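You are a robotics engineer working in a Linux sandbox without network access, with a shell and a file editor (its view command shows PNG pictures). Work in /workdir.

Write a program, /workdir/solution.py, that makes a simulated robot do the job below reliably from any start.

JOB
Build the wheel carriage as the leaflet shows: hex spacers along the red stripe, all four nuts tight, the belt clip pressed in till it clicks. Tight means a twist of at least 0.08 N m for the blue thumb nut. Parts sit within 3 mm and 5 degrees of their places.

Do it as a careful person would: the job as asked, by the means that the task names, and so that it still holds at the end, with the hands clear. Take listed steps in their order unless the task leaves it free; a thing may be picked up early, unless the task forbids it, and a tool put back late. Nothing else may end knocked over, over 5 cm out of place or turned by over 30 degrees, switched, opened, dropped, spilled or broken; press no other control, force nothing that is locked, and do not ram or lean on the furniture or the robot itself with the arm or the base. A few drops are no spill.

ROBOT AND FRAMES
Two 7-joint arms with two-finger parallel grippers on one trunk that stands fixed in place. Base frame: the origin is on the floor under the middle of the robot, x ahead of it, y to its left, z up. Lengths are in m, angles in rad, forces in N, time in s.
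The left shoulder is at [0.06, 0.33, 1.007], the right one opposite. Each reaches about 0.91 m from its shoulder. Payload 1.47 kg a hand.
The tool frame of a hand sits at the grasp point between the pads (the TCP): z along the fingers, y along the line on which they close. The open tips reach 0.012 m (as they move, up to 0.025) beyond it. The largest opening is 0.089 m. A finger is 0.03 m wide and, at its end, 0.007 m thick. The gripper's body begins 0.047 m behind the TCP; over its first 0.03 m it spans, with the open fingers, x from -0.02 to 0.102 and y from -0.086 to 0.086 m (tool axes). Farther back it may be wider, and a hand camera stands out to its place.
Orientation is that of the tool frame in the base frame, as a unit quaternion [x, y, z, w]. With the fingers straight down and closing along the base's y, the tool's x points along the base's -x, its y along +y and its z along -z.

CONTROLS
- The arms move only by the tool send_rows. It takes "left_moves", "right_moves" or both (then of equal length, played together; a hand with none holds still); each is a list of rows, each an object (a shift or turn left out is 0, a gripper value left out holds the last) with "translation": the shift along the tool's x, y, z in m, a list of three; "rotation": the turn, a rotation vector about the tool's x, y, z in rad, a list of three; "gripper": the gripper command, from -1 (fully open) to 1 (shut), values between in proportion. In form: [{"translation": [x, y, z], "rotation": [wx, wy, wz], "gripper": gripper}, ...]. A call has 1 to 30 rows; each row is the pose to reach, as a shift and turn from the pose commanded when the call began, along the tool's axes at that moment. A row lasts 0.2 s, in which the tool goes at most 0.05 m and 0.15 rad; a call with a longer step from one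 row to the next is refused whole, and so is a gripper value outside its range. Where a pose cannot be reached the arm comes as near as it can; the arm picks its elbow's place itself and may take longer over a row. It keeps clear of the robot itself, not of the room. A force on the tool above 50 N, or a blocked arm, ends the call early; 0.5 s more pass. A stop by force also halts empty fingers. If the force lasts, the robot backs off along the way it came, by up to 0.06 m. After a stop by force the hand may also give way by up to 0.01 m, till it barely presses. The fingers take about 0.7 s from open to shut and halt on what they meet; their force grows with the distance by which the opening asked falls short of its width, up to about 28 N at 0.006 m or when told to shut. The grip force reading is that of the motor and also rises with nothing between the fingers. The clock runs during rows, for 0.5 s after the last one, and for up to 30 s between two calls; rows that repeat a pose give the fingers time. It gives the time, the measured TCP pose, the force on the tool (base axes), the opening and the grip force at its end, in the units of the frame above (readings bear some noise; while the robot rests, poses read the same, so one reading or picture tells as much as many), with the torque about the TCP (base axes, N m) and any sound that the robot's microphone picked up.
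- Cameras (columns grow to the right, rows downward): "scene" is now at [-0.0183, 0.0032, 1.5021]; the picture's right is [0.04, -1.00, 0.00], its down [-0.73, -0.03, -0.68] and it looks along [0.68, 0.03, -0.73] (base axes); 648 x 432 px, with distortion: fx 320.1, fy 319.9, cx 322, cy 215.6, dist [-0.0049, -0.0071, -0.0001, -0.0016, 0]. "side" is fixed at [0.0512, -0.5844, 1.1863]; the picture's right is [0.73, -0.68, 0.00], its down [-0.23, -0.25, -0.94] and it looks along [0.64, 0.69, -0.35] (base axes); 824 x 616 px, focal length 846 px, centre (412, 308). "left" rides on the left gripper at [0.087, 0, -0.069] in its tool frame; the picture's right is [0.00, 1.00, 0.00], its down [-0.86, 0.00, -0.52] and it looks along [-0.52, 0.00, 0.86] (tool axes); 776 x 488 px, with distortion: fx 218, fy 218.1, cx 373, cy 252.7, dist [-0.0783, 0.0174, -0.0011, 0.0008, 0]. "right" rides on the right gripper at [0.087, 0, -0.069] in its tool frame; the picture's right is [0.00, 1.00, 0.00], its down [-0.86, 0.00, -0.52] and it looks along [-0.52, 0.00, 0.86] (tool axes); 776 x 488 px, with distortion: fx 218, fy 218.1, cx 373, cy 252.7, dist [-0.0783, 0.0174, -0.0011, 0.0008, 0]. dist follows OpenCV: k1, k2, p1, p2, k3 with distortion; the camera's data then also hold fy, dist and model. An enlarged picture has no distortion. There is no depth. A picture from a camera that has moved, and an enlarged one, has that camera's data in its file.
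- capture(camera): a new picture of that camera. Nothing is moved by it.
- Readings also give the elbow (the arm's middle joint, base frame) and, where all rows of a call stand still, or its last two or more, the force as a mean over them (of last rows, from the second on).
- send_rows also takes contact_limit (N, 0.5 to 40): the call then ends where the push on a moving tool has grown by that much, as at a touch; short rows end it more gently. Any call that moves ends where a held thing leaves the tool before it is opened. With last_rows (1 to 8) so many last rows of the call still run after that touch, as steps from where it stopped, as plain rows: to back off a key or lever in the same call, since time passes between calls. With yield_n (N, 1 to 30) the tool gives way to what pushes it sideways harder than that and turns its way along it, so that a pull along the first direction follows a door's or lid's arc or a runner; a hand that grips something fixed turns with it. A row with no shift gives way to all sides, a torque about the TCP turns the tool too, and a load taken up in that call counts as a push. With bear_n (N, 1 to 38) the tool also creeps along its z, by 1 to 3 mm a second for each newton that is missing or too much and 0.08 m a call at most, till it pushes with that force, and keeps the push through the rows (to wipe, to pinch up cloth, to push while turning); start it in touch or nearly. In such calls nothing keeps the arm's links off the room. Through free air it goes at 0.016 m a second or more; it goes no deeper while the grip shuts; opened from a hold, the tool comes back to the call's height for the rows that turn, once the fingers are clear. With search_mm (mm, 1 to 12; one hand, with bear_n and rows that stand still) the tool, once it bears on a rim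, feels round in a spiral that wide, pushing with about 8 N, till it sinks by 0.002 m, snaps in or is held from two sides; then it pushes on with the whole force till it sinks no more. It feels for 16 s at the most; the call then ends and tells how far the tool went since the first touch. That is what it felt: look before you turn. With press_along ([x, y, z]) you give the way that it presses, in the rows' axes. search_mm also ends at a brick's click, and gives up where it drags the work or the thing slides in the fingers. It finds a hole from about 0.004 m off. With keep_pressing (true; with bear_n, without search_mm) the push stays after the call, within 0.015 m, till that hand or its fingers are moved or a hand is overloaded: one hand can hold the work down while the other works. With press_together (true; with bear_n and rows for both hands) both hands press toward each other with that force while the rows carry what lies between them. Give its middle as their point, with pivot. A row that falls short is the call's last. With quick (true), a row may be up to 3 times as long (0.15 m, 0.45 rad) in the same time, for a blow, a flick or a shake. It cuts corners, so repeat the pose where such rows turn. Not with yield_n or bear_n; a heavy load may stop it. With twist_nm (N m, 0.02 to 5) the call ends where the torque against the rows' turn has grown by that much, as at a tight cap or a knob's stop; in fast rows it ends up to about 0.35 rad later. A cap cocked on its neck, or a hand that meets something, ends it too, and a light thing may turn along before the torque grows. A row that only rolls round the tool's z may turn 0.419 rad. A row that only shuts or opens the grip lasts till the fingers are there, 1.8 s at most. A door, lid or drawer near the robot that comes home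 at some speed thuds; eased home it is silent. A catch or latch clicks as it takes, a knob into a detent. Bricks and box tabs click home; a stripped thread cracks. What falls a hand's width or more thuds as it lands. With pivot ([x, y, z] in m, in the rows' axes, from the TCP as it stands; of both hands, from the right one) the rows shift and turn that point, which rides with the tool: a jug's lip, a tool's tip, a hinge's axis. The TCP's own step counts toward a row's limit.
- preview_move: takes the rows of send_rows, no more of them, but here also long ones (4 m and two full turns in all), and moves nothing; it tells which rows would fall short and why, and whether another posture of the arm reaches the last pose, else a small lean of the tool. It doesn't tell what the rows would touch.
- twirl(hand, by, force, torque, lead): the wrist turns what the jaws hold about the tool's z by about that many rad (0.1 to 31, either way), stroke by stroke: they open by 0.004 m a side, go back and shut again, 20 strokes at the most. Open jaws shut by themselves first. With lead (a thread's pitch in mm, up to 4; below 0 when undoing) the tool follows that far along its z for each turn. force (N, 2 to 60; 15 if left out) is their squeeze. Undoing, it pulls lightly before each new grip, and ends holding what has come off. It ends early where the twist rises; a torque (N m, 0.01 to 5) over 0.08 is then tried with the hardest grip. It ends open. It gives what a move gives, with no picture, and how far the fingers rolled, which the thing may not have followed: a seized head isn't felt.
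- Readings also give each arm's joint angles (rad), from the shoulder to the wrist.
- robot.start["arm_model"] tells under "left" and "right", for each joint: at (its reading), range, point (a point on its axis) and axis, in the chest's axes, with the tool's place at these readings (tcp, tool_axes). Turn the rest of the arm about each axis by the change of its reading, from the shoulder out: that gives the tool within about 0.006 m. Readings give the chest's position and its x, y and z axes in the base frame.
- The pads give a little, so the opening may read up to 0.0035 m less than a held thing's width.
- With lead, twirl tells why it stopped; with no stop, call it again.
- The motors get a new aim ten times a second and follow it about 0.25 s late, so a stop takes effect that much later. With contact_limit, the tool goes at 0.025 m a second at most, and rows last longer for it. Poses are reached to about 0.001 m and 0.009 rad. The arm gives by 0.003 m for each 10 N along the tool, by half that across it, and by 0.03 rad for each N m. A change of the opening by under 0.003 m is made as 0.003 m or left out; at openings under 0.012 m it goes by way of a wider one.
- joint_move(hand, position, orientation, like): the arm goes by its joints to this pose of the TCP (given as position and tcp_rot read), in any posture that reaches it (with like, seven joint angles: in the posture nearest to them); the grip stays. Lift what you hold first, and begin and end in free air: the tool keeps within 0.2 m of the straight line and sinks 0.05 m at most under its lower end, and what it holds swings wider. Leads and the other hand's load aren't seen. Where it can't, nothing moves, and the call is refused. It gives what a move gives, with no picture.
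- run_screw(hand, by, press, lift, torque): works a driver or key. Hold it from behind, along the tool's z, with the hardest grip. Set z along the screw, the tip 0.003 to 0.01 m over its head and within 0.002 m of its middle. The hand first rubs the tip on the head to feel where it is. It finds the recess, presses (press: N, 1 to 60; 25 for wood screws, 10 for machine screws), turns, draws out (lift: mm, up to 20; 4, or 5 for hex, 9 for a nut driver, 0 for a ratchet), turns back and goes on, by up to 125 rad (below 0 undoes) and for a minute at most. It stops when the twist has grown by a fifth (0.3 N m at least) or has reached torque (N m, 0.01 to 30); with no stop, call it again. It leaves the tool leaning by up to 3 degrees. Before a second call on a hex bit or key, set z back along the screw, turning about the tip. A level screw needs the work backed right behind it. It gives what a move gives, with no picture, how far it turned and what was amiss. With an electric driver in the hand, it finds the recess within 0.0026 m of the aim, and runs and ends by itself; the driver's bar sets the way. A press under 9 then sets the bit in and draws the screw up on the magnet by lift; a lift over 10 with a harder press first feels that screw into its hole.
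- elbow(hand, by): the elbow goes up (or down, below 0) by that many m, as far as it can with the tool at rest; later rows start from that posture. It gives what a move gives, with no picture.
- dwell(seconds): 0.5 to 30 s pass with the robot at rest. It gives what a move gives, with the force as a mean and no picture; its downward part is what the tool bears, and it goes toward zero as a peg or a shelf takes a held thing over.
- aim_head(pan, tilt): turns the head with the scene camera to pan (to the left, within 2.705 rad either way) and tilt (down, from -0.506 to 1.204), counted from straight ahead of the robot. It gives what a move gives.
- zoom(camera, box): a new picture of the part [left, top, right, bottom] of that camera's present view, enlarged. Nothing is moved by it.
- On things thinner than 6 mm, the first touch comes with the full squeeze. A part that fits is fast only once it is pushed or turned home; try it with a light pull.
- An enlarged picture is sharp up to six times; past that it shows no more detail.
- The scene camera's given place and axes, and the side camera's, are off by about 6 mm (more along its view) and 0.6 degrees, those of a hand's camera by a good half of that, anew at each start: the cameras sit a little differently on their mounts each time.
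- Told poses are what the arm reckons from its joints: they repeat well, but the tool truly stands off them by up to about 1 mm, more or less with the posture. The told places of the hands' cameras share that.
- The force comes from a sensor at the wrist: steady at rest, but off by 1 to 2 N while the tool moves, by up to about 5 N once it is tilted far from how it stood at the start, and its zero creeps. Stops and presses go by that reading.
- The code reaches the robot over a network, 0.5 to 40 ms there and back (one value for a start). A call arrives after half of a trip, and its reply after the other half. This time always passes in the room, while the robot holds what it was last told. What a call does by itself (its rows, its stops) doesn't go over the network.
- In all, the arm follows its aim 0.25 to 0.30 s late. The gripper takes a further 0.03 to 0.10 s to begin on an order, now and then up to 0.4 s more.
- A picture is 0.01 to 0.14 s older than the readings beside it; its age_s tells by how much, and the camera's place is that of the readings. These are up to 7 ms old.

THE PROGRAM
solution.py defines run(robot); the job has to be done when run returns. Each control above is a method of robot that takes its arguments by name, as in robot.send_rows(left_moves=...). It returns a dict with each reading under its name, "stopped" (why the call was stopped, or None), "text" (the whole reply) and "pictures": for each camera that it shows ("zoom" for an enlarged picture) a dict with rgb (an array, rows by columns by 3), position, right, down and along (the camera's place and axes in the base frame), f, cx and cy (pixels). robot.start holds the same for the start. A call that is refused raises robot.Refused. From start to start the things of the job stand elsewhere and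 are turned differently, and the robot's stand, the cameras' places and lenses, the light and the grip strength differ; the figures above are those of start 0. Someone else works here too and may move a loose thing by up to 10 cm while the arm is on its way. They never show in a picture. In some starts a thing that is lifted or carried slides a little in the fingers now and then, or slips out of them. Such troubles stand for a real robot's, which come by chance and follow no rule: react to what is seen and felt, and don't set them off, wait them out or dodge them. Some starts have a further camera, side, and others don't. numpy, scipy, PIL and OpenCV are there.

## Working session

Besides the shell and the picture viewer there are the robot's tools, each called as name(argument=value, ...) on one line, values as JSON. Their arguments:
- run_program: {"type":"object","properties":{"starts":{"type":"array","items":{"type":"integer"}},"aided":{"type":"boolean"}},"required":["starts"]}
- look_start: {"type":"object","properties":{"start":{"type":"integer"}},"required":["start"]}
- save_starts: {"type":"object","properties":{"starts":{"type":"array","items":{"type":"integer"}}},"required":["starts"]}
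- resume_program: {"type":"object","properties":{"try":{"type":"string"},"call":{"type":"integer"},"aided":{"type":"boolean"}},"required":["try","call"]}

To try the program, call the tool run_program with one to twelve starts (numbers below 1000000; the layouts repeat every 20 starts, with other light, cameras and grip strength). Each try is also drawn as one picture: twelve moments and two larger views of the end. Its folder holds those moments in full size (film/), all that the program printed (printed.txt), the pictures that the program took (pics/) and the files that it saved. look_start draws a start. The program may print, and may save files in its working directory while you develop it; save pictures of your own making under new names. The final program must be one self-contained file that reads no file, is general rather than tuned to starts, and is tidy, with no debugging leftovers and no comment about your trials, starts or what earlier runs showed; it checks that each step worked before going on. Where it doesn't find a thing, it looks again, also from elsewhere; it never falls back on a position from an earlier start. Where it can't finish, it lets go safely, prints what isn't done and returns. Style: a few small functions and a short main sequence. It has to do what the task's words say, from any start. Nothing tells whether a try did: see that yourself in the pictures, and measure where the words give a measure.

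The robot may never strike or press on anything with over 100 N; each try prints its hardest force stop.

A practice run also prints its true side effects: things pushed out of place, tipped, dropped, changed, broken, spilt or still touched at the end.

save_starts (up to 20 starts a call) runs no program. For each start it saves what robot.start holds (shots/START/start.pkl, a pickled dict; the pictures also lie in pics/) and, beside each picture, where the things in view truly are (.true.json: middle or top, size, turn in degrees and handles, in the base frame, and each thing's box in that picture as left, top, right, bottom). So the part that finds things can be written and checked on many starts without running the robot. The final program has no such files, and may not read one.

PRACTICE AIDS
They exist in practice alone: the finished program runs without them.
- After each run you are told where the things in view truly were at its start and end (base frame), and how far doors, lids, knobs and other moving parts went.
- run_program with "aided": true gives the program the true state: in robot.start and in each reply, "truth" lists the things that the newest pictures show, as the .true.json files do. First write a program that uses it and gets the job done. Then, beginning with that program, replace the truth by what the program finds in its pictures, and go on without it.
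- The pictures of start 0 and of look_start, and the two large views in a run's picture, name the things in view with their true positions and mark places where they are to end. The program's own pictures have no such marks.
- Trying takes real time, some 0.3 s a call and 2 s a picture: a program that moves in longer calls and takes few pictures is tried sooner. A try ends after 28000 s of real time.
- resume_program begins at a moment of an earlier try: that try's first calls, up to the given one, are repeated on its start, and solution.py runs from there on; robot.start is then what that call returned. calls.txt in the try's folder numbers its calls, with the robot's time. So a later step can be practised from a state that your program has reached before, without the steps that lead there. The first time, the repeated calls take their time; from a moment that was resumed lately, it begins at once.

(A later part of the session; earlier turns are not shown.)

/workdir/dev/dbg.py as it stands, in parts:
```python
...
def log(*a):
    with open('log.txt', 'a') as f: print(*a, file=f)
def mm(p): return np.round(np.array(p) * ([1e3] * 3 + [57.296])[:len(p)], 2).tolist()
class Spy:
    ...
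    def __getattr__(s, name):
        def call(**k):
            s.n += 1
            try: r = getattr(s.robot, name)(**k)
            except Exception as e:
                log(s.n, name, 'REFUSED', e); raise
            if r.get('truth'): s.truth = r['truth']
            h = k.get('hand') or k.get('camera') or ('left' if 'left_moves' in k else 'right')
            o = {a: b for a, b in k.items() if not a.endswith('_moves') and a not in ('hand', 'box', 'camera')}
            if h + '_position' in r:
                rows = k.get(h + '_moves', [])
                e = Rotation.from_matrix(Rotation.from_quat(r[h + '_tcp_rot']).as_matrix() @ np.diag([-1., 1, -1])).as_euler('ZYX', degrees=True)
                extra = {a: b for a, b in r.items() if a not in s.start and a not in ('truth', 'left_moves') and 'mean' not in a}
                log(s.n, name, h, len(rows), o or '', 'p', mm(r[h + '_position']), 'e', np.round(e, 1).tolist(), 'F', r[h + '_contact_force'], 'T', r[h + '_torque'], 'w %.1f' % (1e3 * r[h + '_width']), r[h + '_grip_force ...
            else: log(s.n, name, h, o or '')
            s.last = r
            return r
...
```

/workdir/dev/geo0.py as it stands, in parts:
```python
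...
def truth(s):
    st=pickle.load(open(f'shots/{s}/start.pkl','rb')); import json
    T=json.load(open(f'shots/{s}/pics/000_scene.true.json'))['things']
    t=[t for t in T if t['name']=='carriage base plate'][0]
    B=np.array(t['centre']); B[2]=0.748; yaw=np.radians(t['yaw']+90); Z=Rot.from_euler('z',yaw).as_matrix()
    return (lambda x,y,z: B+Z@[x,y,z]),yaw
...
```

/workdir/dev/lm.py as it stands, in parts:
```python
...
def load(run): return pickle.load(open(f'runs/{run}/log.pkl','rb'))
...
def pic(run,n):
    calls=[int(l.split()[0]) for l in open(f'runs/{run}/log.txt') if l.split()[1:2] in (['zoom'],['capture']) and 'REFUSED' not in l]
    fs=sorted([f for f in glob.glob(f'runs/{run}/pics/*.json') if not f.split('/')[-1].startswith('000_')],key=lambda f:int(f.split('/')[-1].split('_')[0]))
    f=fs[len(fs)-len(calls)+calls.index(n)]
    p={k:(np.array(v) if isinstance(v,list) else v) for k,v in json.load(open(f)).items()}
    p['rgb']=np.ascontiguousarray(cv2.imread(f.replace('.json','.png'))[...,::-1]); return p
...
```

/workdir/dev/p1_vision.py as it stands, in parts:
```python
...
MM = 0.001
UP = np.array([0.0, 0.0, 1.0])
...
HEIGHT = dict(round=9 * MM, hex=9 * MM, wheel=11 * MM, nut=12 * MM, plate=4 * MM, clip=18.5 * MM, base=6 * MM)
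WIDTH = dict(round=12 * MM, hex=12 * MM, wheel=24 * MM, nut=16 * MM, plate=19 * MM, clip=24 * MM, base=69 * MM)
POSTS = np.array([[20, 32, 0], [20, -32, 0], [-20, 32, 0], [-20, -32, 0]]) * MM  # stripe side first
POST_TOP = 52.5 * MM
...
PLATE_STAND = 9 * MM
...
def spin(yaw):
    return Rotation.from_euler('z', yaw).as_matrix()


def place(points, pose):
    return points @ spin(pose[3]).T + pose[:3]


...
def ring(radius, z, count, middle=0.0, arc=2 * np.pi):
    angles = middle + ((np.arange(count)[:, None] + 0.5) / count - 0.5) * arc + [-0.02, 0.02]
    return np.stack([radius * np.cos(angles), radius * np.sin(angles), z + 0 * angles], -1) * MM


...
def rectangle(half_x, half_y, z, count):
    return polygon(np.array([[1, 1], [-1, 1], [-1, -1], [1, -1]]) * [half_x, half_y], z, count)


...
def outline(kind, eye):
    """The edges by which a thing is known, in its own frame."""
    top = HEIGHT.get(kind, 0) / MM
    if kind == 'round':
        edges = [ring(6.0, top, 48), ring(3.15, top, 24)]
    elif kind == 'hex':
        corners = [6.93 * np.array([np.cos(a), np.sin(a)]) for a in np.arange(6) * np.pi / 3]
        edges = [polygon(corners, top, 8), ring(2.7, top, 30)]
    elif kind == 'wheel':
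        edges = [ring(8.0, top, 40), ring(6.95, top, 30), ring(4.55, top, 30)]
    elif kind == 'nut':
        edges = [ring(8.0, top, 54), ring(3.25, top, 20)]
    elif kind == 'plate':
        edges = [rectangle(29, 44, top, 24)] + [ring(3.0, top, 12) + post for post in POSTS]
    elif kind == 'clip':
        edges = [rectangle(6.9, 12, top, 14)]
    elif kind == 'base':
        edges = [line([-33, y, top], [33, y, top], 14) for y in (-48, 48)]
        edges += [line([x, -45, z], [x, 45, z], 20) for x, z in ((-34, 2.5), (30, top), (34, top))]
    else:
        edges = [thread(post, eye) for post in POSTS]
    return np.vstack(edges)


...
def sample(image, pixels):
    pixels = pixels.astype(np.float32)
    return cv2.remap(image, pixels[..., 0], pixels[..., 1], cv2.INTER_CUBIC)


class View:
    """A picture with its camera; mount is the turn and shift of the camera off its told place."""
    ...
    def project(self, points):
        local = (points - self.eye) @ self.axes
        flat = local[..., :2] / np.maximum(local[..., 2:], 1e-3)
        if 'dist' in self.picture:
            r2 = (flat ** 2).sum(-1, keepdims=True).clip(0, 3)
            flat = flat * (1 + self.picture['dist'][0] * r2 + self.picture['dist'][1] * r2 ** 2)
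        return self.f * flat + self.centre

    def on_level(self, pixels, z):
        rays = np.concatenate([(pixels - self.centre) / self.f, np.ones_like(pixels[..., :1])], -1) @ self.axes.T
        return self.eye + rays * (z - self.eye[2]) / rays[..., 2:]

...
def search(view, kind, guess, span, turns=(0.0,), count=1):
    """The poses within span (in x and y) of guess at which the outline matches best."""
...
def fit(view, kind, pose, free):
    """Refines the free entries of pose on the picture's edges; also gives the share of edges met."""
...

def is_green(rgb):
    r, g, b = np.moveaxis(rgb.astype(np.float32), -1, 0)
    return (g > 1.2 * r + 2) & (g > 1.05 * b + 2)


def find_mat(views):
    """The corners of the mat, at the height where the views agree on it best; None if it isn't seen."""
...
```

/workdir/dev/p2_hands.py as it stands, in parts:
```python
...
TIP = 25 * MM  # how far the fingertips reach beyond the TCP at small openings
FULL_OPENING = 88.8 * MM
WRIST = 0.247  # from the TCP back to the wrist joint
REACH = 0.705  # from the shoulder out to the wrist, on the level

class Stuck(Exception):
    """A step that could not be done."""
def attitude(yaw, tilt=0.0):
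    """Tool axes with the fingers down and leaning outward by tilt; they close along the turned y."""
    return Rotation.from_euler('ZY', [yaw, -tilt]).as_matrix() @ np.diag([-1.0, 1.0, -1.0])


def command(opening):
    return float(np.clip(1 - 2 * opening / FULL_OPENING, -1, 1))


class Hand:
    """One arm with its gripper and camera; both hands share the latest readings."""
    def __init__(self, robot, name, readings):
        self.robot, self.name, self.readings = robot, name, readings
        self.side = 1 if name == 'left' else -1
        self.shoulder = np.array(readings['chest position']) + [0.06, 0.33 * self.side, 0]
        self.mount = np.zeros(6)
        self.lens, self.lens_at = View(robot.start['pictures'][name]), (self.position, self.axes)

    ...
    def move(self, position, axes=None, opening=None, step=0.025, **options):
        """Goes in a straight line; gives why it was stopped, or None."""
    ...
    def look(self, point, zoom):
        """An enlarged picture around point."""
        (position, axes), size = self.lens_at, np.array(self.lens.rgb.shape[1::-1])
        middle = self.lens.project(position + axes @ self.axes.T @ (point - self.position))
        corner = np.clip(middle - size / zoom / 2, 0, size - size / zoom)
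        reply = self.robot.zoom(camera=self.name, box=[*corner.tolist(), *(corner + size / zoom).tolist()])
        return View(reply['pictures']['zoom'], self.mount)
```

View /workdir/dev/m.png

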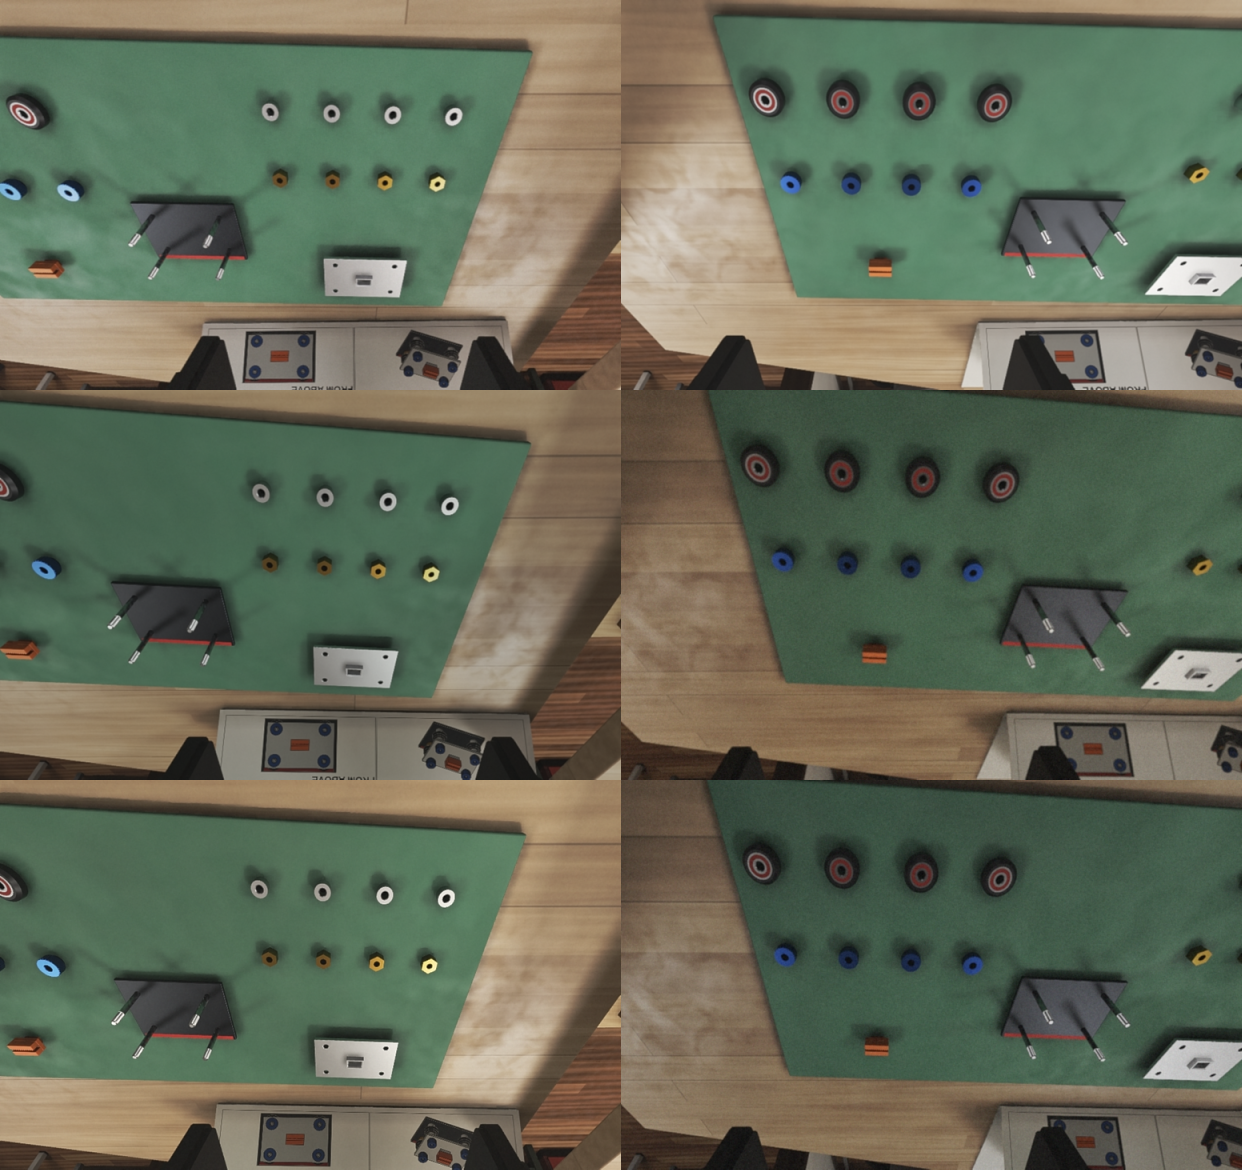

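```bash
cd /workdir; cat > dev/t3.py <<'E'
import sys,time; sys.path.insert(0,'dev')
from lm import *
from geo0 import truth
from p1_vision import *
np.set_printoptions(precision=2,suppress=True,linewidth=200)
TURNS=dict(hex=np.radians(np.arange(-30,30,10)),plate=np.radians(np.arange(-90,90,4)),clip=np.radians(np.arange(-90,90,10)),base=np.radians(np.arange(-180,180,4)))
FACE=dict(round=4.6,hex=4.4,wheel=5.8,nut=5.6,clip=5.5,plate=20,base=12)
def lay(W): return dict(round=[W(-0.115,0.094+0.046*i,0) for i in range(4)],hex=[W(-0.06,0.094+0.046*i,0) for i in range(4)],wheel=[W(-0.11,-0.091-0.055*i,0) for i in range(4)],nut=[W(-0.045,-0.096-0.052*i,0) for i in range(4)],plate=[W(.055,.175,.009)],clip=[W(.05,-.175,0)],base=[W(0,0,0)])
for kind in sys.argv[1:]:
  T=[];F=[]
  for s in (1,2,3,4,6,7,8,9,11,12):
    W,yaw=truth(s); mat=np.array(eval(open(f'runs/006_start{s}/log.txt').readline()[4:])); c=mat.mean(0)
    side=1 if kind in('round','hex','plate','base') else -1
    v=View(pic(f'006_start{s}',2 if side>0 else 8)); t=time.time()
    g=np.r_[c+[0,0.12*side,PLATE_STAND*(kind=='plate')],0]
    for k,p in enumerate(search(v,kind,g,np.array([0.15,0.18]),TURNS.get(kind,(0,)),10 if kind in('round','hex','wheel','nut') else 4)):
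        p2,q=fit(v,kind,p,[0,1]+[3]*(kind in TURNS))
        col=np.median(sample(v.rgb,v.project(place(ring(FACE[kind],HEIGHT[kind]/MM,24),p2))).reshape(-1,3),0)
        d=min(np.linalg.norm(p2[:2]-x[:2]) for x in lay(W)[kind])
        (T if d<0.018 else F).append((s,k,q,d*1000,*col,col[1]/col[0],col[2]/col[0]))
  T=np.array(T);F=np.array(F)
  print(kind,'true',len(T),'t',time.time()-t,'\n min',T.min(0),'\n max',T.max(0),'\n ranks',np.bincount(T[:,1].astype(int)))
  print(F[np.argsort(-F[:,2])[:6]])
E
python3 dev/t3.py round hex wheel nut plate clip base
```

```text
round true 43 t 0.23793721199035645 
 min [ 1.    0.    0.38  0.3  61.   84.5  69.5   0.96  0.91] 
 max [ 12.     9.     1.    14.31 255.   255.   255.     1.39   1.21] 
 ranks [10 10 10 10  0  0  0  0  1  2]
[[  1.     4.     1.    58.71 229.   216.5  152.     0.95   0.66]
 [  2.     4.     1.    53.51 255.   242.   145.     0.95   0.57]
 [  3.     5.     1.    52.26 199.   176.    77.     0.88   0.39]
 [  7.     5.     1.    51.94 209.   202.   133.5    0.97   0.64]
 [  9.     5.     1.    55.89 255.   255.   192.5    1.     0.75]
 [ 11.     4.     1.    54.87 248.   235.   159.     0.95   0.64]]
hex true 40 t 0.3726539611816406 
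 min [ 1.    0.    0.85  0.07 81.   62.   31.5   0.72  0.33] 
 max [ 12.     7.     1.     6.74 255.   255.   193.5    1.     0.83] 
 ranks [10 10  1  0  1  4  4 10]
[[ 11.     2.     0.92  55.08 234.   231.   224.     0.99   0.96]
 [  9.     2.     0.91  55.3  254.5  255.   254.     1.     1.  ]
 [  2.     3.     0.9   56.21 220.   220.   219.     1.     1.  ]
 [  2.     6.     0.9   56.91 239.   240.   243.     1.     1.02]
 [  8.     2.     0.87  59.38 214.   222.   229.     1.04   1.07]
 [  9.     3.     0.87  54.98 207.5  203.   194.5    0.98   0.94]]
wheel true 40 t 0.2725977897644043 
 min [ 1.    0.    0.43  0.5  83.   38.   34.5   0.41  0.37] 
 max [ 12.     3.     0.76   8.06 142.5   84.5   86.     0.67   0.68] 
 ranks [10 10 10 10]
[[  3.     5.     0.6   57.89  42.5   71.   132.5    1.67   3.12]
 [  4.     5.     0.56  67.8   52.    83.   156.     1.6    3.  ]
 [  6.     5.     0.56  61.61  58.    98.   195.5    1.69   3.37]
 [  1.     5.     0.55  64.92  50.    81.   153.5    1.62   3.07]
 [ 11.     4.     0.55  66.65  40.    66.   130.     1.65   3.25]
 [ 12.     5.     0.55  62.92  45.    74.5  127.5    1.66   2.83]]
nut true 42 t 0.2240912914276123 
 min [ 1.    2.    0.54  0.68 26.   37.   46.    1.29  1.29] 
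 max [ 12.     9.     1.    17.72  70.   131.   202.5    1.87   3.55] 
 ranks [ 0  0  1  0  9 10 10 10  0  2]
[[  7.     0.     1.    64.84  99.    44.    39.     0.44   0.39]
 [ 11.     0.     1.    67.3   91.5   41.    39.     0.45   0.43]
 [ 11.     2.     1.    66.39  81.5   39.    36.     0.48   0.44]
 [  1.     0.     0.99  67.98 128.5   59.    55.     0.46   0.43]
 [  4.     0.     0.99  63.61 120.    57.    53.     0.47   0.44]
 [ 11.     1.     0.99  66.46  87.    38.5   36.     0.44   0.41]]
plate true 22 t 0.8036890029907227 
 min [  1.     0.     0.35   0.26 137.   136.5  132.     0.97   0.93] 
 max [ 12.     3.     1.    16.99 238.   240.5  242.5    1.05   1.09] 
 ranks [10  2  5  5]
[[  7.     2.     0.47  21.42 119.5  119.5  117.     1.     0.98]
 [  2.     3.     0.42  19.64 178.   183.   185.5    1.03   1.04]
 [ 11.     3.     0.42  18.38 170.   164.5  157.5    0.97   0.93]
 [  4.     2.     0.42  18.51 192.   187.   182.5    0.97   0.95]
 [ 11.     1.     0.41 177.52  56.    56.5   57.     1.01   1.02]
 [  6.     3.     0.4   21.08 191.5  197.   203.     1.03   1.06]]
clip true 17 t 0.49039673805236816 
 min [ 1.    0.    0.38  1.93 57.   29.5  20.    0.52  0.31] 
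 max [ 12.     1.     0.8   17.28 222.   137.    88.     0.7    0.43] 
 ranks [10  7]
[[  3.     1.     0.75  19.76  84.    48.    30.     0.57   0.36]
 [  6.     1.     0.52  18.44  85.5   52.    38.5    0.61   0.45]
 [ 12.     1.     0.52  19.09  66.    43.    31.     0.65   0.47]
 [ 12.     2.     0.45 183.07 112.    87.    84.     0.78   0.75]
 [  6.     3.     0.43 111.4   28.    39.5   50.     1.41   1.79]
 [  8.     2.     0.43 184.81 123.   103.5  106.5    0.84   0.87]]
base true 21 t 1.4712564945220947 
 min [ 1.    0.    0.11  1.09 41.   42.   43.    1.    1.  ] 
 max [ 12.     3.     0.91  15.22  96.   101.   107.     1.11   1.21] 
 ranks [6 4 9 2]
[[  2.     0.     0.67 185.3  177.   183.   187.     1.03   1.06]
 [  8.     1.     0.66 179.25 159.   167.   176.5    1.05   1.11]
 [  8.     3.     0.66 184.38 180.5  189.5  198.5    1.05   1.1 ]
 [  1.     1.     0.65 183.42 168.   164.   160.5    0.98   0.96]
 [  4.     1.     0.62 182.02 188.   182.   179.     0.97   0.95]
 [  3.     1.     0.61 179.14 183.   184.   180.     1.01   0.98]]
```

```bash
cd /workdir; cat > dev/t4.py <<'E'
import sys,time; sys.path.insert(0,'dev')
from lm import *
from geo0 import truth
from p1_vision import *
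np.set_printoptions(precision=2,suppress=True,linewidth=200)
M=pickle.load(open('dev/mounts.pkl','rb'))
FACE=dict(round=4.6,hex=4.4,wheel=5.8,nut=5.6,clip=5.5,plate=20,base=12)
for s in (0,5,10):
    L=load(f'005_start{s}'); W,yaw=truth(s)
    for l in L:
        kind=l['tag'].split('_')[0]
        if kind not in('round','hex','nut','wheel'): continue
        m,dz=M[s,l['hand']]; v=View(l['pic'],m[:6]); g=np.r_[l['at']+[0,0,dz-HEIGHT[kind]],yaw]; out=[]
        for k in (('round','hex') if kind in('round','hex') else (kind,)):
            p=search(v,k,g,0.006,np.radians(np.arange(-30,30,10)) if k=='hex' else (0,))[0]
            p,q=fit(v,k,p,[0,1]+[3]*(k=='hex')); out.append(round(float(q),2))
        col=np.median(sample(v.rgb,v.project(place(ring(FACE[kind],HEIGHT[kind]/MM,24),p))).reshape(-1,3),0)
        print(s,l['tag'],out,col,end=' | ' if 'held' not in l['tag'] else '\n')
E
python3 dev/t4.py
```

```text
0 round [0.88, 0.47] [176.  178.  177.5] | 0 round [0.83, 0.44] [166.5 169.  167. ] | 0 round [0.68, 0.4] [108. 103.  97.] | 0 round_grip [0.47, 0.42] [84. 81. 77.] | 0 round_held [0.5, 0.44] [76.  72.5 67. ]
0 hex [0.31, 1.0] [167.  124.5  58.5] | 0 hex [0.22, 1.0] [131.  95.  47.] | 0 hex [0.21, 0.77] [118.5  88.   44.5] | 0 hex_grip [0.28, 0.68] [79.  60.5 32.5] | 0 hex_held [0.18, 0.77] [76.  57.5 32. ]
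0 wheel [1.0] [171.  68.  61.] | 0 wheel [1.0] [106.5  49.   44. ] | 0 wheel [1.0] [94.  44.  41.5] | 0 wheel_grip [1.0] [56. 31. 29.] | 0 wheel_held [0.7] [55.5 30.  29. ]
0 nut [0.72] [ 42.  66. 115.] | 0 nut [0.62] [30.5 43.  73. ] | 0 nut [0.72] [28.  37.5 61. ] | 0 nut_grip [0.77] [28. 35. 50.] | 0 nut_held [0.74] [27. 34. 49.]
5 round [0.96, 0.49] [156.  158.5 157.5] | 5 round [0.92, 0.47] [116.5 117.5 115. ] | 5 round [0.97, 0.42] [87.5 87.  84. ] | 5 round_grip [0.81, 0.37] [75.  75.  72.5] | 5 round_held [0.74, 0.45] [70.  69.  66.5]
5 hex [0.28, 1.0] [98.  77.  39.5] | 5 hex [0.31, 1.0] [88. 70. 39.] | 5 hex [0.33, 1.0] [77. 61. 34.] | 5 hex_grip [0.25, 0.78] [68. 54. 32.] | 5 hex_held [0.24, 0.79] [59. 47. 29.]
5 wheel [1.0] [128.  53.  49.] | 5 wheel [1.0] [90. 43. 39.] | 5 wheel [0.99] [81.  41.  39.5] | 5 wheel_grip [0.99] [64. 35. 33.] | 5 wheel_held [1.0] [59. 32. 30.]
5 nut [0.72] [33. 49. 83.] | 5 nut [0.64] [29.  38.  60.5] | 5 nut [0.61] [29.  38.  58.5] | 5 nut_grip [0.66] [27. 32. 44.] | 5 nut_held [0.57] [25.  29.5 41. ]
10 round [0.88, 0.47] [175.  179.5 178. ] | 10 round [0.72, 0.42] [105.  105.5 101.5] | 10 round [0.68, 0.46] [89. 87. 83.] | 10 round_grip [0.51, 0.31] [79.5 79.  76. ] | 10 round_held [0.61, 0.44] [64.5 63.5 60. ]
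10 hex [0.28, 1.0] [127.5  94.5  45. ] | 10 hex [0.25, 1.0] [88.  68.5 36.5] | 10 hex [0.21, 0.74] [74. 58. 30.] | 10 hex_grip [0.19, 0.62] [60. 46. 26.] | 10 hex_held [0.21, 0.76] [62.  48.5 28. ]
10 wheel [1.0] [142.   58.   53.5] | 10 wheel [1.0] [92.5 43.5 41. ] | 10 wheel [1.0] [81.  40.5 38. ] | 10 wheel_grip [1.0] [59. 32. 31.] | 10 wheel_held [1.0] [56. 32. 31.]
10 nut [0.72] [ 37.  59. 103.] | 10 nut [0.5] [27. 39. 66.] | 10 nut [0.7] [28. 40. 67.] | 10 nut_grip [0.76] [25.  32.  47.5] | 10 nut_held [0.72] [23. 30. 44.]
```

```bash
cd /workdir; python3 - <<'E'
s=open('dev/p1_vision.py').read()
a=s.index("    elif kind == 'base':"); b=s.index("    else:\n        edges = [thread")
s=s[:a]+"    elif kind == 'base':\n        edges = [rectangle(34, 48, top, 20)]\n"+s[b:]
s=s.replace("""def is_green(rgb):""",'''def colour(view, points):
    """The name of the colour that the picture mostly has at these points."""
    r, g, b = np.median(sample(view.rgb, view.project(points)).reshape(-1, 3), 0) + 1
    if b > 1.35 * r and b > 1.1 * g:
        return 'blue'
    if g > 1.15 * r:
        return 'green'
    if b < 0.85 * g:
        return 'yellow'
    return 'red' if r > 1.3 * g else 'grey'


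def turns_of(kind):
    """The yaws at which an outline looks different."""
    limit, step = dict(hex=(30, 10), clip=(90, 10), plate=(90, 4), base=(90, 4)).get(kind, (0, 1))
    return np.radians(np.arange(-limit, limit + 1, step))


def confirm(view, kind, pose, least=0.5):
    """The refined pose, if edges and colour there are those of such a part; else None."""
    free = [0, 1] if len(turns_of(kind)) == 1 else [0, 1, 3]
    pose, share = fit(view, kind, pose, free)
    name, radius = FACE[kind]
    if share >= least and colour(view, place(ring(radius, HEIGHT[kind] / MM, 24), pose)) == name:
        return pose


def locate(view, kind, guess, span, least=0.5):
    """The pose of the part of that kind within span of guess, or None."""
    return confirm(view, kind, search(view, kind, guess, span, turns_of(kind))[0], least)


def is_green(rgb):''')
s=s.replace("POSTS = np","""FACE = dict(round=('grey', 4.6), hex=('yellow', 4.4), wheel=('red', 5.8), nut=('blue', 5.6),
            plate=('grey', 20), clip=('yellow', 5.5), base=('grey', 12))  # colour on a ring of that radius (mm)
POSTS = np""")
open('dev/p1_vision.py','w').write(s)
s=open('dev/p2_hands.py').read()
s=s.replace("        self.mount = np.zeros(6)\n","        self.mount, self.floor, self.hold = np.zeros(6), None, None\n")
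s+='''
    def approach(self, point, yaw, period=None):
        """The most upright axes, turned to yaw as far as the wrist lets, with which the tips reach over point."""
        limit = np.arctan2(*(point - self.shoulder)[1::-1]) + 0.1 * self.side
        short = max(self.side * (limit - yaw), 0)
        yaw += self.side * (period * np.ceil(short / period) if period and short > 0.05 else short)
        for tilt in np.arange(0, 0.9, 0.02):
            wrist = point + CLEAR * UP - (WRIST + TIP) * attitude(yaw, tilt)[:, 2]
            if np.linalg.norm(wrist - self.shoulder) < REACH:
                return attitude(yaw, tilt)
        raise Stuck('a part is out of reach')

    def take_hold(self, pose):
        """Notes that a part at pose now rides with the tool."""
        self.hold = self.axes.T @ (pose[:3] - self.position), self.axes.T @ spin(pose[3])

    def held_pose(self):
        offset, turn = self.hold
        return np.r_[self.position + self.axes @ offset, heading(self.axes @ turn)]

    def carry(self, pose, **options):
        """Brings the held part to pose."""
        offset, turn = self.hold
        axes = spin(pose[3]) @ turn.T
        return self.move(pose[:3] - axes @ offset, axes, **options)
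'''
s=s.replace("REACH = 0.705  # from the shoulder out to the wrist, on the level","REACH = 0.715  # from the shoulder out to the wrist\nCLEAR = 75 * MM  # height over the mat at which fingertips and loads pass over the work")
s=s.replace('''def command(''','''def heading(axes):
    return np.arctan2(-axes[0, 1], axes[1, 1])


def command(''')
open('dev/p2_hands.py','w').write(s)
E
cat > dev/p3_bench.py <<'E'


# ---------------------------------------------------------------- the bench

def calibrate(hand, marks):
    """Finds how the camera sits on the hand, and the mat's height, by viewing the same parts from several sides."""
    kinds, poses = [kind for kind, _ in marks], np.array([pose for _, pose in marks])
    middle, tops, sightings = np.median(poses[:, :3], 0), np.array([HEIGHT[kind] for kind in kinds]), []
    first = np.r_[hand.mount, middle[2], poses[:, :2].ravel()]
    doubt = np.r_[[0.01] * 3, [5 * MM] * 3, 10 * MM, [20 * MM] * (2 * len(poses))]

    def misses(values):
        spots = values[7:].reshape(-1, 2)
        seen = [View(picture, values[:6]).on_level(pixels, values[6] + tops[which, None])[:, :2] - spots[which]
                for picture, which, pixels in sightings]
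        return np.r_[np.concatenate(seen).ravel() / (0.2 * MM), (values - first) / doubt]

    values = first
    for yaw, tilt, height in ((0.1, 0, 0.18), (0.1, 0, 0.08), (0.8, 0, 0.1), (1.6, 0, 0.1), (1.6, 0.35, 0.1),
                              (0.1, 0.4, 0.08), (0.1, -0.2, 0.12)):
        hand.move(middle + height * UP, attitude(hand.side * yaw, tilt))
        view = hand.look(middle, 1.4 + 9 * height)
        found = [locate(view, kind, pose, 15 * MM, 0.4) for kind, pose in zip(kinds, poses)]
        which = [i for i, pose in enumerate(found) if pose is not None]
        if which:
            sightings.append((view.picture, which, view.project(np.array([found[i][:3] + tops[i] * UP for i in which]))))
            values = least_squares(misses, values, loss='soft_l1', x_scale=doubt).x
            hand.mount, poses[:, 2], poses[:, :2] = values[:6], values[6], values[7:].reshape(-1, 2)
    hand.floor = values[6]
    return len(sightings) >= 5 and np.median(abs(misses(values))) < 2


class Bench:
    """The two hands and what they know about the mat and the base."""

    def __init__(self, robot):
        readings = dict(robot.start)
        self.left, self.right = self.hands = [Hand(robot, name, readings) for name in ('left', 'right')]
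        self.mat = self.base = self.active = None

    def use(self, hand):
        """Makes room for hand."""
        if self.active not in (None, hand):
            self.park(self.active)
        self.active = hand
        return hand

    def rise(self, hand):
        short = hand.floor + CLEAR + TIP - hand.position[2]
        if short > 2 * MM:
            hand.move(hand.position + short * UP, step=0.012)

    def park(self, hand):
        self.rise(hand)
        hand.move(self.mat + [-0.14, 0.27 * hand.side, 0.22], attitude(0.15 * hand.side))

    def survey(self, hand, kind, across=0.16):
        """The loose parts of that kind on the hand's side of the mat, looked at from across beside its middle."""
        self.rise(self.use(hand))
        hand.move(self.mat + [-0.06, across * hand.side, 0.22], attitude(0.0, 0.26), FULL_OPENING)
        middle = np.r_[self.mat[:2] + [0, 0.12 * hand.side], hand.floor + PLATE_STAND * (kind == 'plate'), 0]
        view, poses = hand.look(middle[:3], 2), []
        for guess in search(view, kind, middle, np.array([0.16, 0.2]), turns_of(kind), 16):
            pose = confirm(view, kind, guess, 0.4)
            if pose is not None and all(np.linalg.norm(pose[:2] - other[:2]) > WIDTH[kind] for other in poses):
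                poses.append(pose)
        return poses

    def see_posts(self, view, guess, span=6 * MM):
        """The base's pose by its posts, or None."""
        pose = search(view, 'posts', guess, span, np.radians([-4, -2, 0, 2, 4]))[0]
        pose, share = fit(view, 'posts', pose, [0, 1, 2, 3])
        if share > 0.35 and abs(pose[2] - guess[2]) < 3 * MM:
            return pose
E
cat > dev/e2.py <<'E'
_fit = fit
def fit(view, kind, pose, free):
    p, q = _fit(view, kind, pose, free)
    if VERB[0]: log('    fit', kind, mm(p), 'share %.2f' % q)
    return p, q
VERB = [False]
def pick(b, hand, kind, pose):
    axes = hand.approach(pose[:3], pose[3] if kind == 'hex' else 0.0, np.pi / 3 if kind == 'hex' else None)
    hand.move(pose[:3] + CLEAR * UP - TIP * axes[:, 2], axes, WIDTH[kind] + 12 * MM)
    pose = locate(hand.look(pose[:3] + HEIGHT[kind] * UP, 6), kind, pose, 10 * MM)
    tip = pose[:3] - TIP * axes[:, 2]
    hand.move(tip + 16 * MM * UP, axes)
    hand.move(tip + 1.2 * MM * UP, axes, step=4 * MM, contact_limit=3)
    hand.grip(0)
    pose = locate(hand.look(pose[:3] + HEIGHT[kind] * UP, 6), kind, pose, 4 * MM, 0.3)
    pose[3] = heading(axes)
    hand.take_hold(pose)
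    log('  hold', mm(hand.hold[0]))
    b.rise(hand)
def thread_on(b, hand, kind, post, seat):
    spot = lambda z: np.r_[place(POSTS[post], b.base) + z * UP, b.base[3]]
    hand.carry(spot(CLEAR))
    view = hand.look(b.base[:3] + POST_TOP * UP, 3.5)
    b.base = b.see_posts(view, b.base)
    p = hand.held_pose()
    q = confirm(hand.look(p[:3] + HEIGHT[kind] * UP, 6), kind, p, 0.3)
    log('  held drift', mm(q - p))
    q[3] = p[3]
    hand.take_hold(q)
    hand.carry(spot(POST_TOP + 3 * MM))
    log('  aim error', mm(hand.held_pose() - spot(POST_TOP + 3 * MM)))
    st = hand.carry(spot(seat + 0.5 * MM), step=3 * MM, contact_limit=4)
    log('  RESULT', kind, post, st, mm(hand.held_pose() - spot(seat)))
    if hand.held_pose()[2] - spot(seat)[2] > 4 * MM: raise Stuck('x')
    hand.grip(WIDTH[kind] + 8 * MM)
    b.rise(hand)
def run(robot):
    robot = Spy(robot)
    try:
        b = Bench(robot)
        mat = find_mat([View(robot.start['pictures'][k]) for k in ('scene', 'left', 'right')])
        b.mat = mat.mean(0)
        for h in b.hands: h.floor = b.mat[2]
        for h in b.hands: b.park(h)
        for h, kinds in ((b.right, ('wheel', 'nut')), (b.left, ('round', 'hex'))):
            marks = [(k, p) for k in kinds for p in b.survey(h, k)]
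            ok = calibrate(h, marks)
            log('CAL', h.name, len(marks), ok, repr(h.mount), h.floor)
        VERB[0] = True
        h = b.left
        guess = b.survey(h, 'base')[0]
        grip = place(np.array([-0.02, 0, 0.036]), guess)
        axes = h.approach(grip, guess[3])
        h.move(grip + (CLEAR - 0.02) * UP - TIP * axes[:, 2], axes)
        base = b.see_posts(h.look(guess[:3] + POST_TOP * UP, 4), guess, 10 * MM)
        axes = h.approach(grip, base[3])
        grip = place(np.array([-0.02, 0, 0.03]), base) - TIP * axes[:, 2]
        h.move(grip + 0.03 * UP, axes)
        h.move(grip, axes, step=5 * MM, contact_limit=3)
        h.grip(0); h.take_hold(base)
        goal = np.r_[b.mat[:2] + spin(base[3])[:2, :2] @ [-0.085, 0], base[2], base[3]]
        h.carry(base + [0, 0, 0.004, 0]); h.carry(goal + [0, 0, 0.004, 0], step=0.012)
        h.carry(goal - [0, 0, 0.001, 0], step=MM, contact_limit=3)
        b.base = h.held_pose()
        h.grip(FULL_OPENING); b.rise(h)
        log('STATE', b.mat.tolist(), b.base.tolist())
        for kind, posts, seat in (('hex', (0, 1), 6), ('round', (2, 3), 6), ('wheel', (0, 1, 2, 3), 15), ('hex', (0, 1), 26), ('round', (2, 3), 26)):
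            h = b.right if kind == 'wheel' else b.left
            for post in posts:
                VERB[0] = False
                poses = [p for p in b.survey(h, kind) if np.linalg.norm(p[:2] - b.base[:2]) > 0.065]
                VERB[0] = True
                log('==', kind, post, len(poses))
                pick(b, h, kind, min(poses, key=lambda p: abs(p[1])))
                thread_on(b, h, kind, post, seat * MM)
        log('STATE', b.mat.tolist(), b.base.tolist())
    except Exception:
        log(_tb.format_exc()); print(_tb.format_exc()[-600:])
E
cat dev/p1_vision.py dev/p2_hands.py dev/p3_bench.py dev/dbg.py dev/e2.py > solution.py
sed -i "s/and 'mean' not in a}/and 'mean' not in a and 'allow' not in a}/" dev/dbg.py; cat dev/p1_vision.py dev/p2_hands.py dev/p3_bench.py dev/dbg.py dev/e2.py > solution.py
```

```text
(no output)
```

run_program(starts=[1])

```text
start 1: the program ran to its end; ended at 53 s after 43 calls; force stops 0; side effects: none; picture: runs/007_start1/film.png
truly, at the start (base frame, m): carriage base plate middle [0.729, -0.015, 0.774], turned -91.0 degrees; round spacer middle [0.617, 0.082, 0.752], turned -91.0 degrees; round spacer middle [0.619, 0.174, 0.752], turned -91.0 degrees; black guide wheel middle [0.617, -0.103, 0.753], turned -91.0 degrees; round spacer middle [0.618, 0.128, 0.752], turned -91.0 degrees; round spacer middle [0.62, 0.22, 0.752], turned -91.0 degrees; black guide wheel middle [0.616, -0.158, 0.753], turned -91.0 degrees; brass hex spacer middle [0.672, 0.081, 0.752], turned -91.0 degrees; brass hex spacer middle [0.674, 0.173, 0.752], turned -91.0 degrees; black guide wheel middle [0.615, -0.213, 0.753], turned -91.0 degrees; brass hex spacer middle [0.673, 0.127, 0.752], turned -91.0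 degrees; brass hex spacer middle [0.675, 0.219, 0.752], turned -91.0 degrees; black guide wheel middle [0.613, -0.268, 0.753], turned -91.0 degrees; carriage top plate middle [0.788, 0.158, 0.762], turned -91.0 degrees; blue thumb nut middle [0.682, -0.109, 0.754], turned -91.0 degrees; blue thumb nut middle [0.681, -0.161, 0.754], turned -91.0 degrees
truly, at the end (base frame, m): carriage base plate middle [0.729, -0.015, 0.774], turned -91.0 degrees; round spacer middle [0.617, 0.082, 0.752], turned -91.0 degrees; round spacer middle [0.619, 0.174, 0.752], turned -91.0 degrees; black guide wheel middle [0.617, -0.103, 0.753], turned -91.0 degrees; round spacer middle [0.618, 0.128, 0.752], turned -91.0 degrees; round spacer middle [0.62, 0.22, 0.752], turned -91.0 degrees; black guide wheel middle [0.616, -0.158, 0.753], turned -91.0 degrees; brass hex spacer middle [0.672, 0.081, 0.752], turned -91.0 degrees; brass hex spacer middle [0.674, 0.173, 0.752], turned -91.0 degrees; black guide wheel middle [0.615, -0.213, 0.753], turned -91.0 degrees; brass hex spacer middle [0.673, 0.127, 0.752], turned -91.0 degrees; brass hex spacer middle [0.675, 0.219, 0.752], turned -91.0 degrees; black guide wheel middle [0.613, -0.268, 0.753], turned -91.0 degrees; carriage top plate middle [0.788, 0.158, 0.762], turned -91.0 degrees; blue thumb nut middle [0.682, -0.109, 0.754], turned -91.0 degrees; blue thumb nut middle [0.681, -0.161, 0.754], turned -91.0 degrees
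Traceback (most recent call last):
  File "solution.py", line 498, in run
    axes = h.approach(grip, base[3])
                            ~~~~^^^
TypeError: 'NoneType' object is not subscriptable
```

```bash
cd /workdir; grep -v "zoom" runs/007_start1/log.txt | tail -22 | cut -c1-200; python3 dev/lm.py 007_start1 2 0.8 41 43
```

```text
    fit base [802.1, 152.33, 747.89, -1.97] share 0.53
    fit base [793.06, 168.55, 747.89, -91.13] share 0.64
    fit base [729.71, -6.14, 747.89, -1.52] share 0.57
    fit base [792.76, 147.89, 747.89, -90.8] share 0.64
    fit base [426.47, -8.04, 747.89, -1.91] share 0.20
    fit base [778.56, 153.8, 747.89, -0.18] share 0.46
    fit base [612.33, 216.7, 747.89, -1.76] share 0.53
    fit base [814.23, 167.94, 747.89, -91.92] share 0.56
    fit base [793.22, 181.08, 747.89, -91.0] share 0.54
    fit base [808.29, 143.52, 747.89, 88.32] share 0.00
    fit base [813.62, 293.57, 747.89, -90.98] share 0.62
    fit base [792.62, 139.39, 747.89, 89.26] share 0.60
    fit base [805.79, 155.33, 747.89, -1.43] share 0.50
    fit base [721.67, -7.19, 747.89, -0.04] share 0.15
42 send_rows left 8  p [762.6, 153.2, 863.9] e [-1.4, -5.7, -0.2] F [-0.5, 0.0, -0.8] T [-0.01, -0.09, 0.01] w 88.8 0.0 t 53.3  {'stops so far': 2}
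    fit posts [776.48, 150.3, 747.37, -4.17] share 0.10
Traceback (most recent call last):
  File "solution.py", line 498, in run
    axes = h.approach(grip, base[3])
                            ~~~~^^^
TypeError: 'NoneType' object is not subscriptable
```

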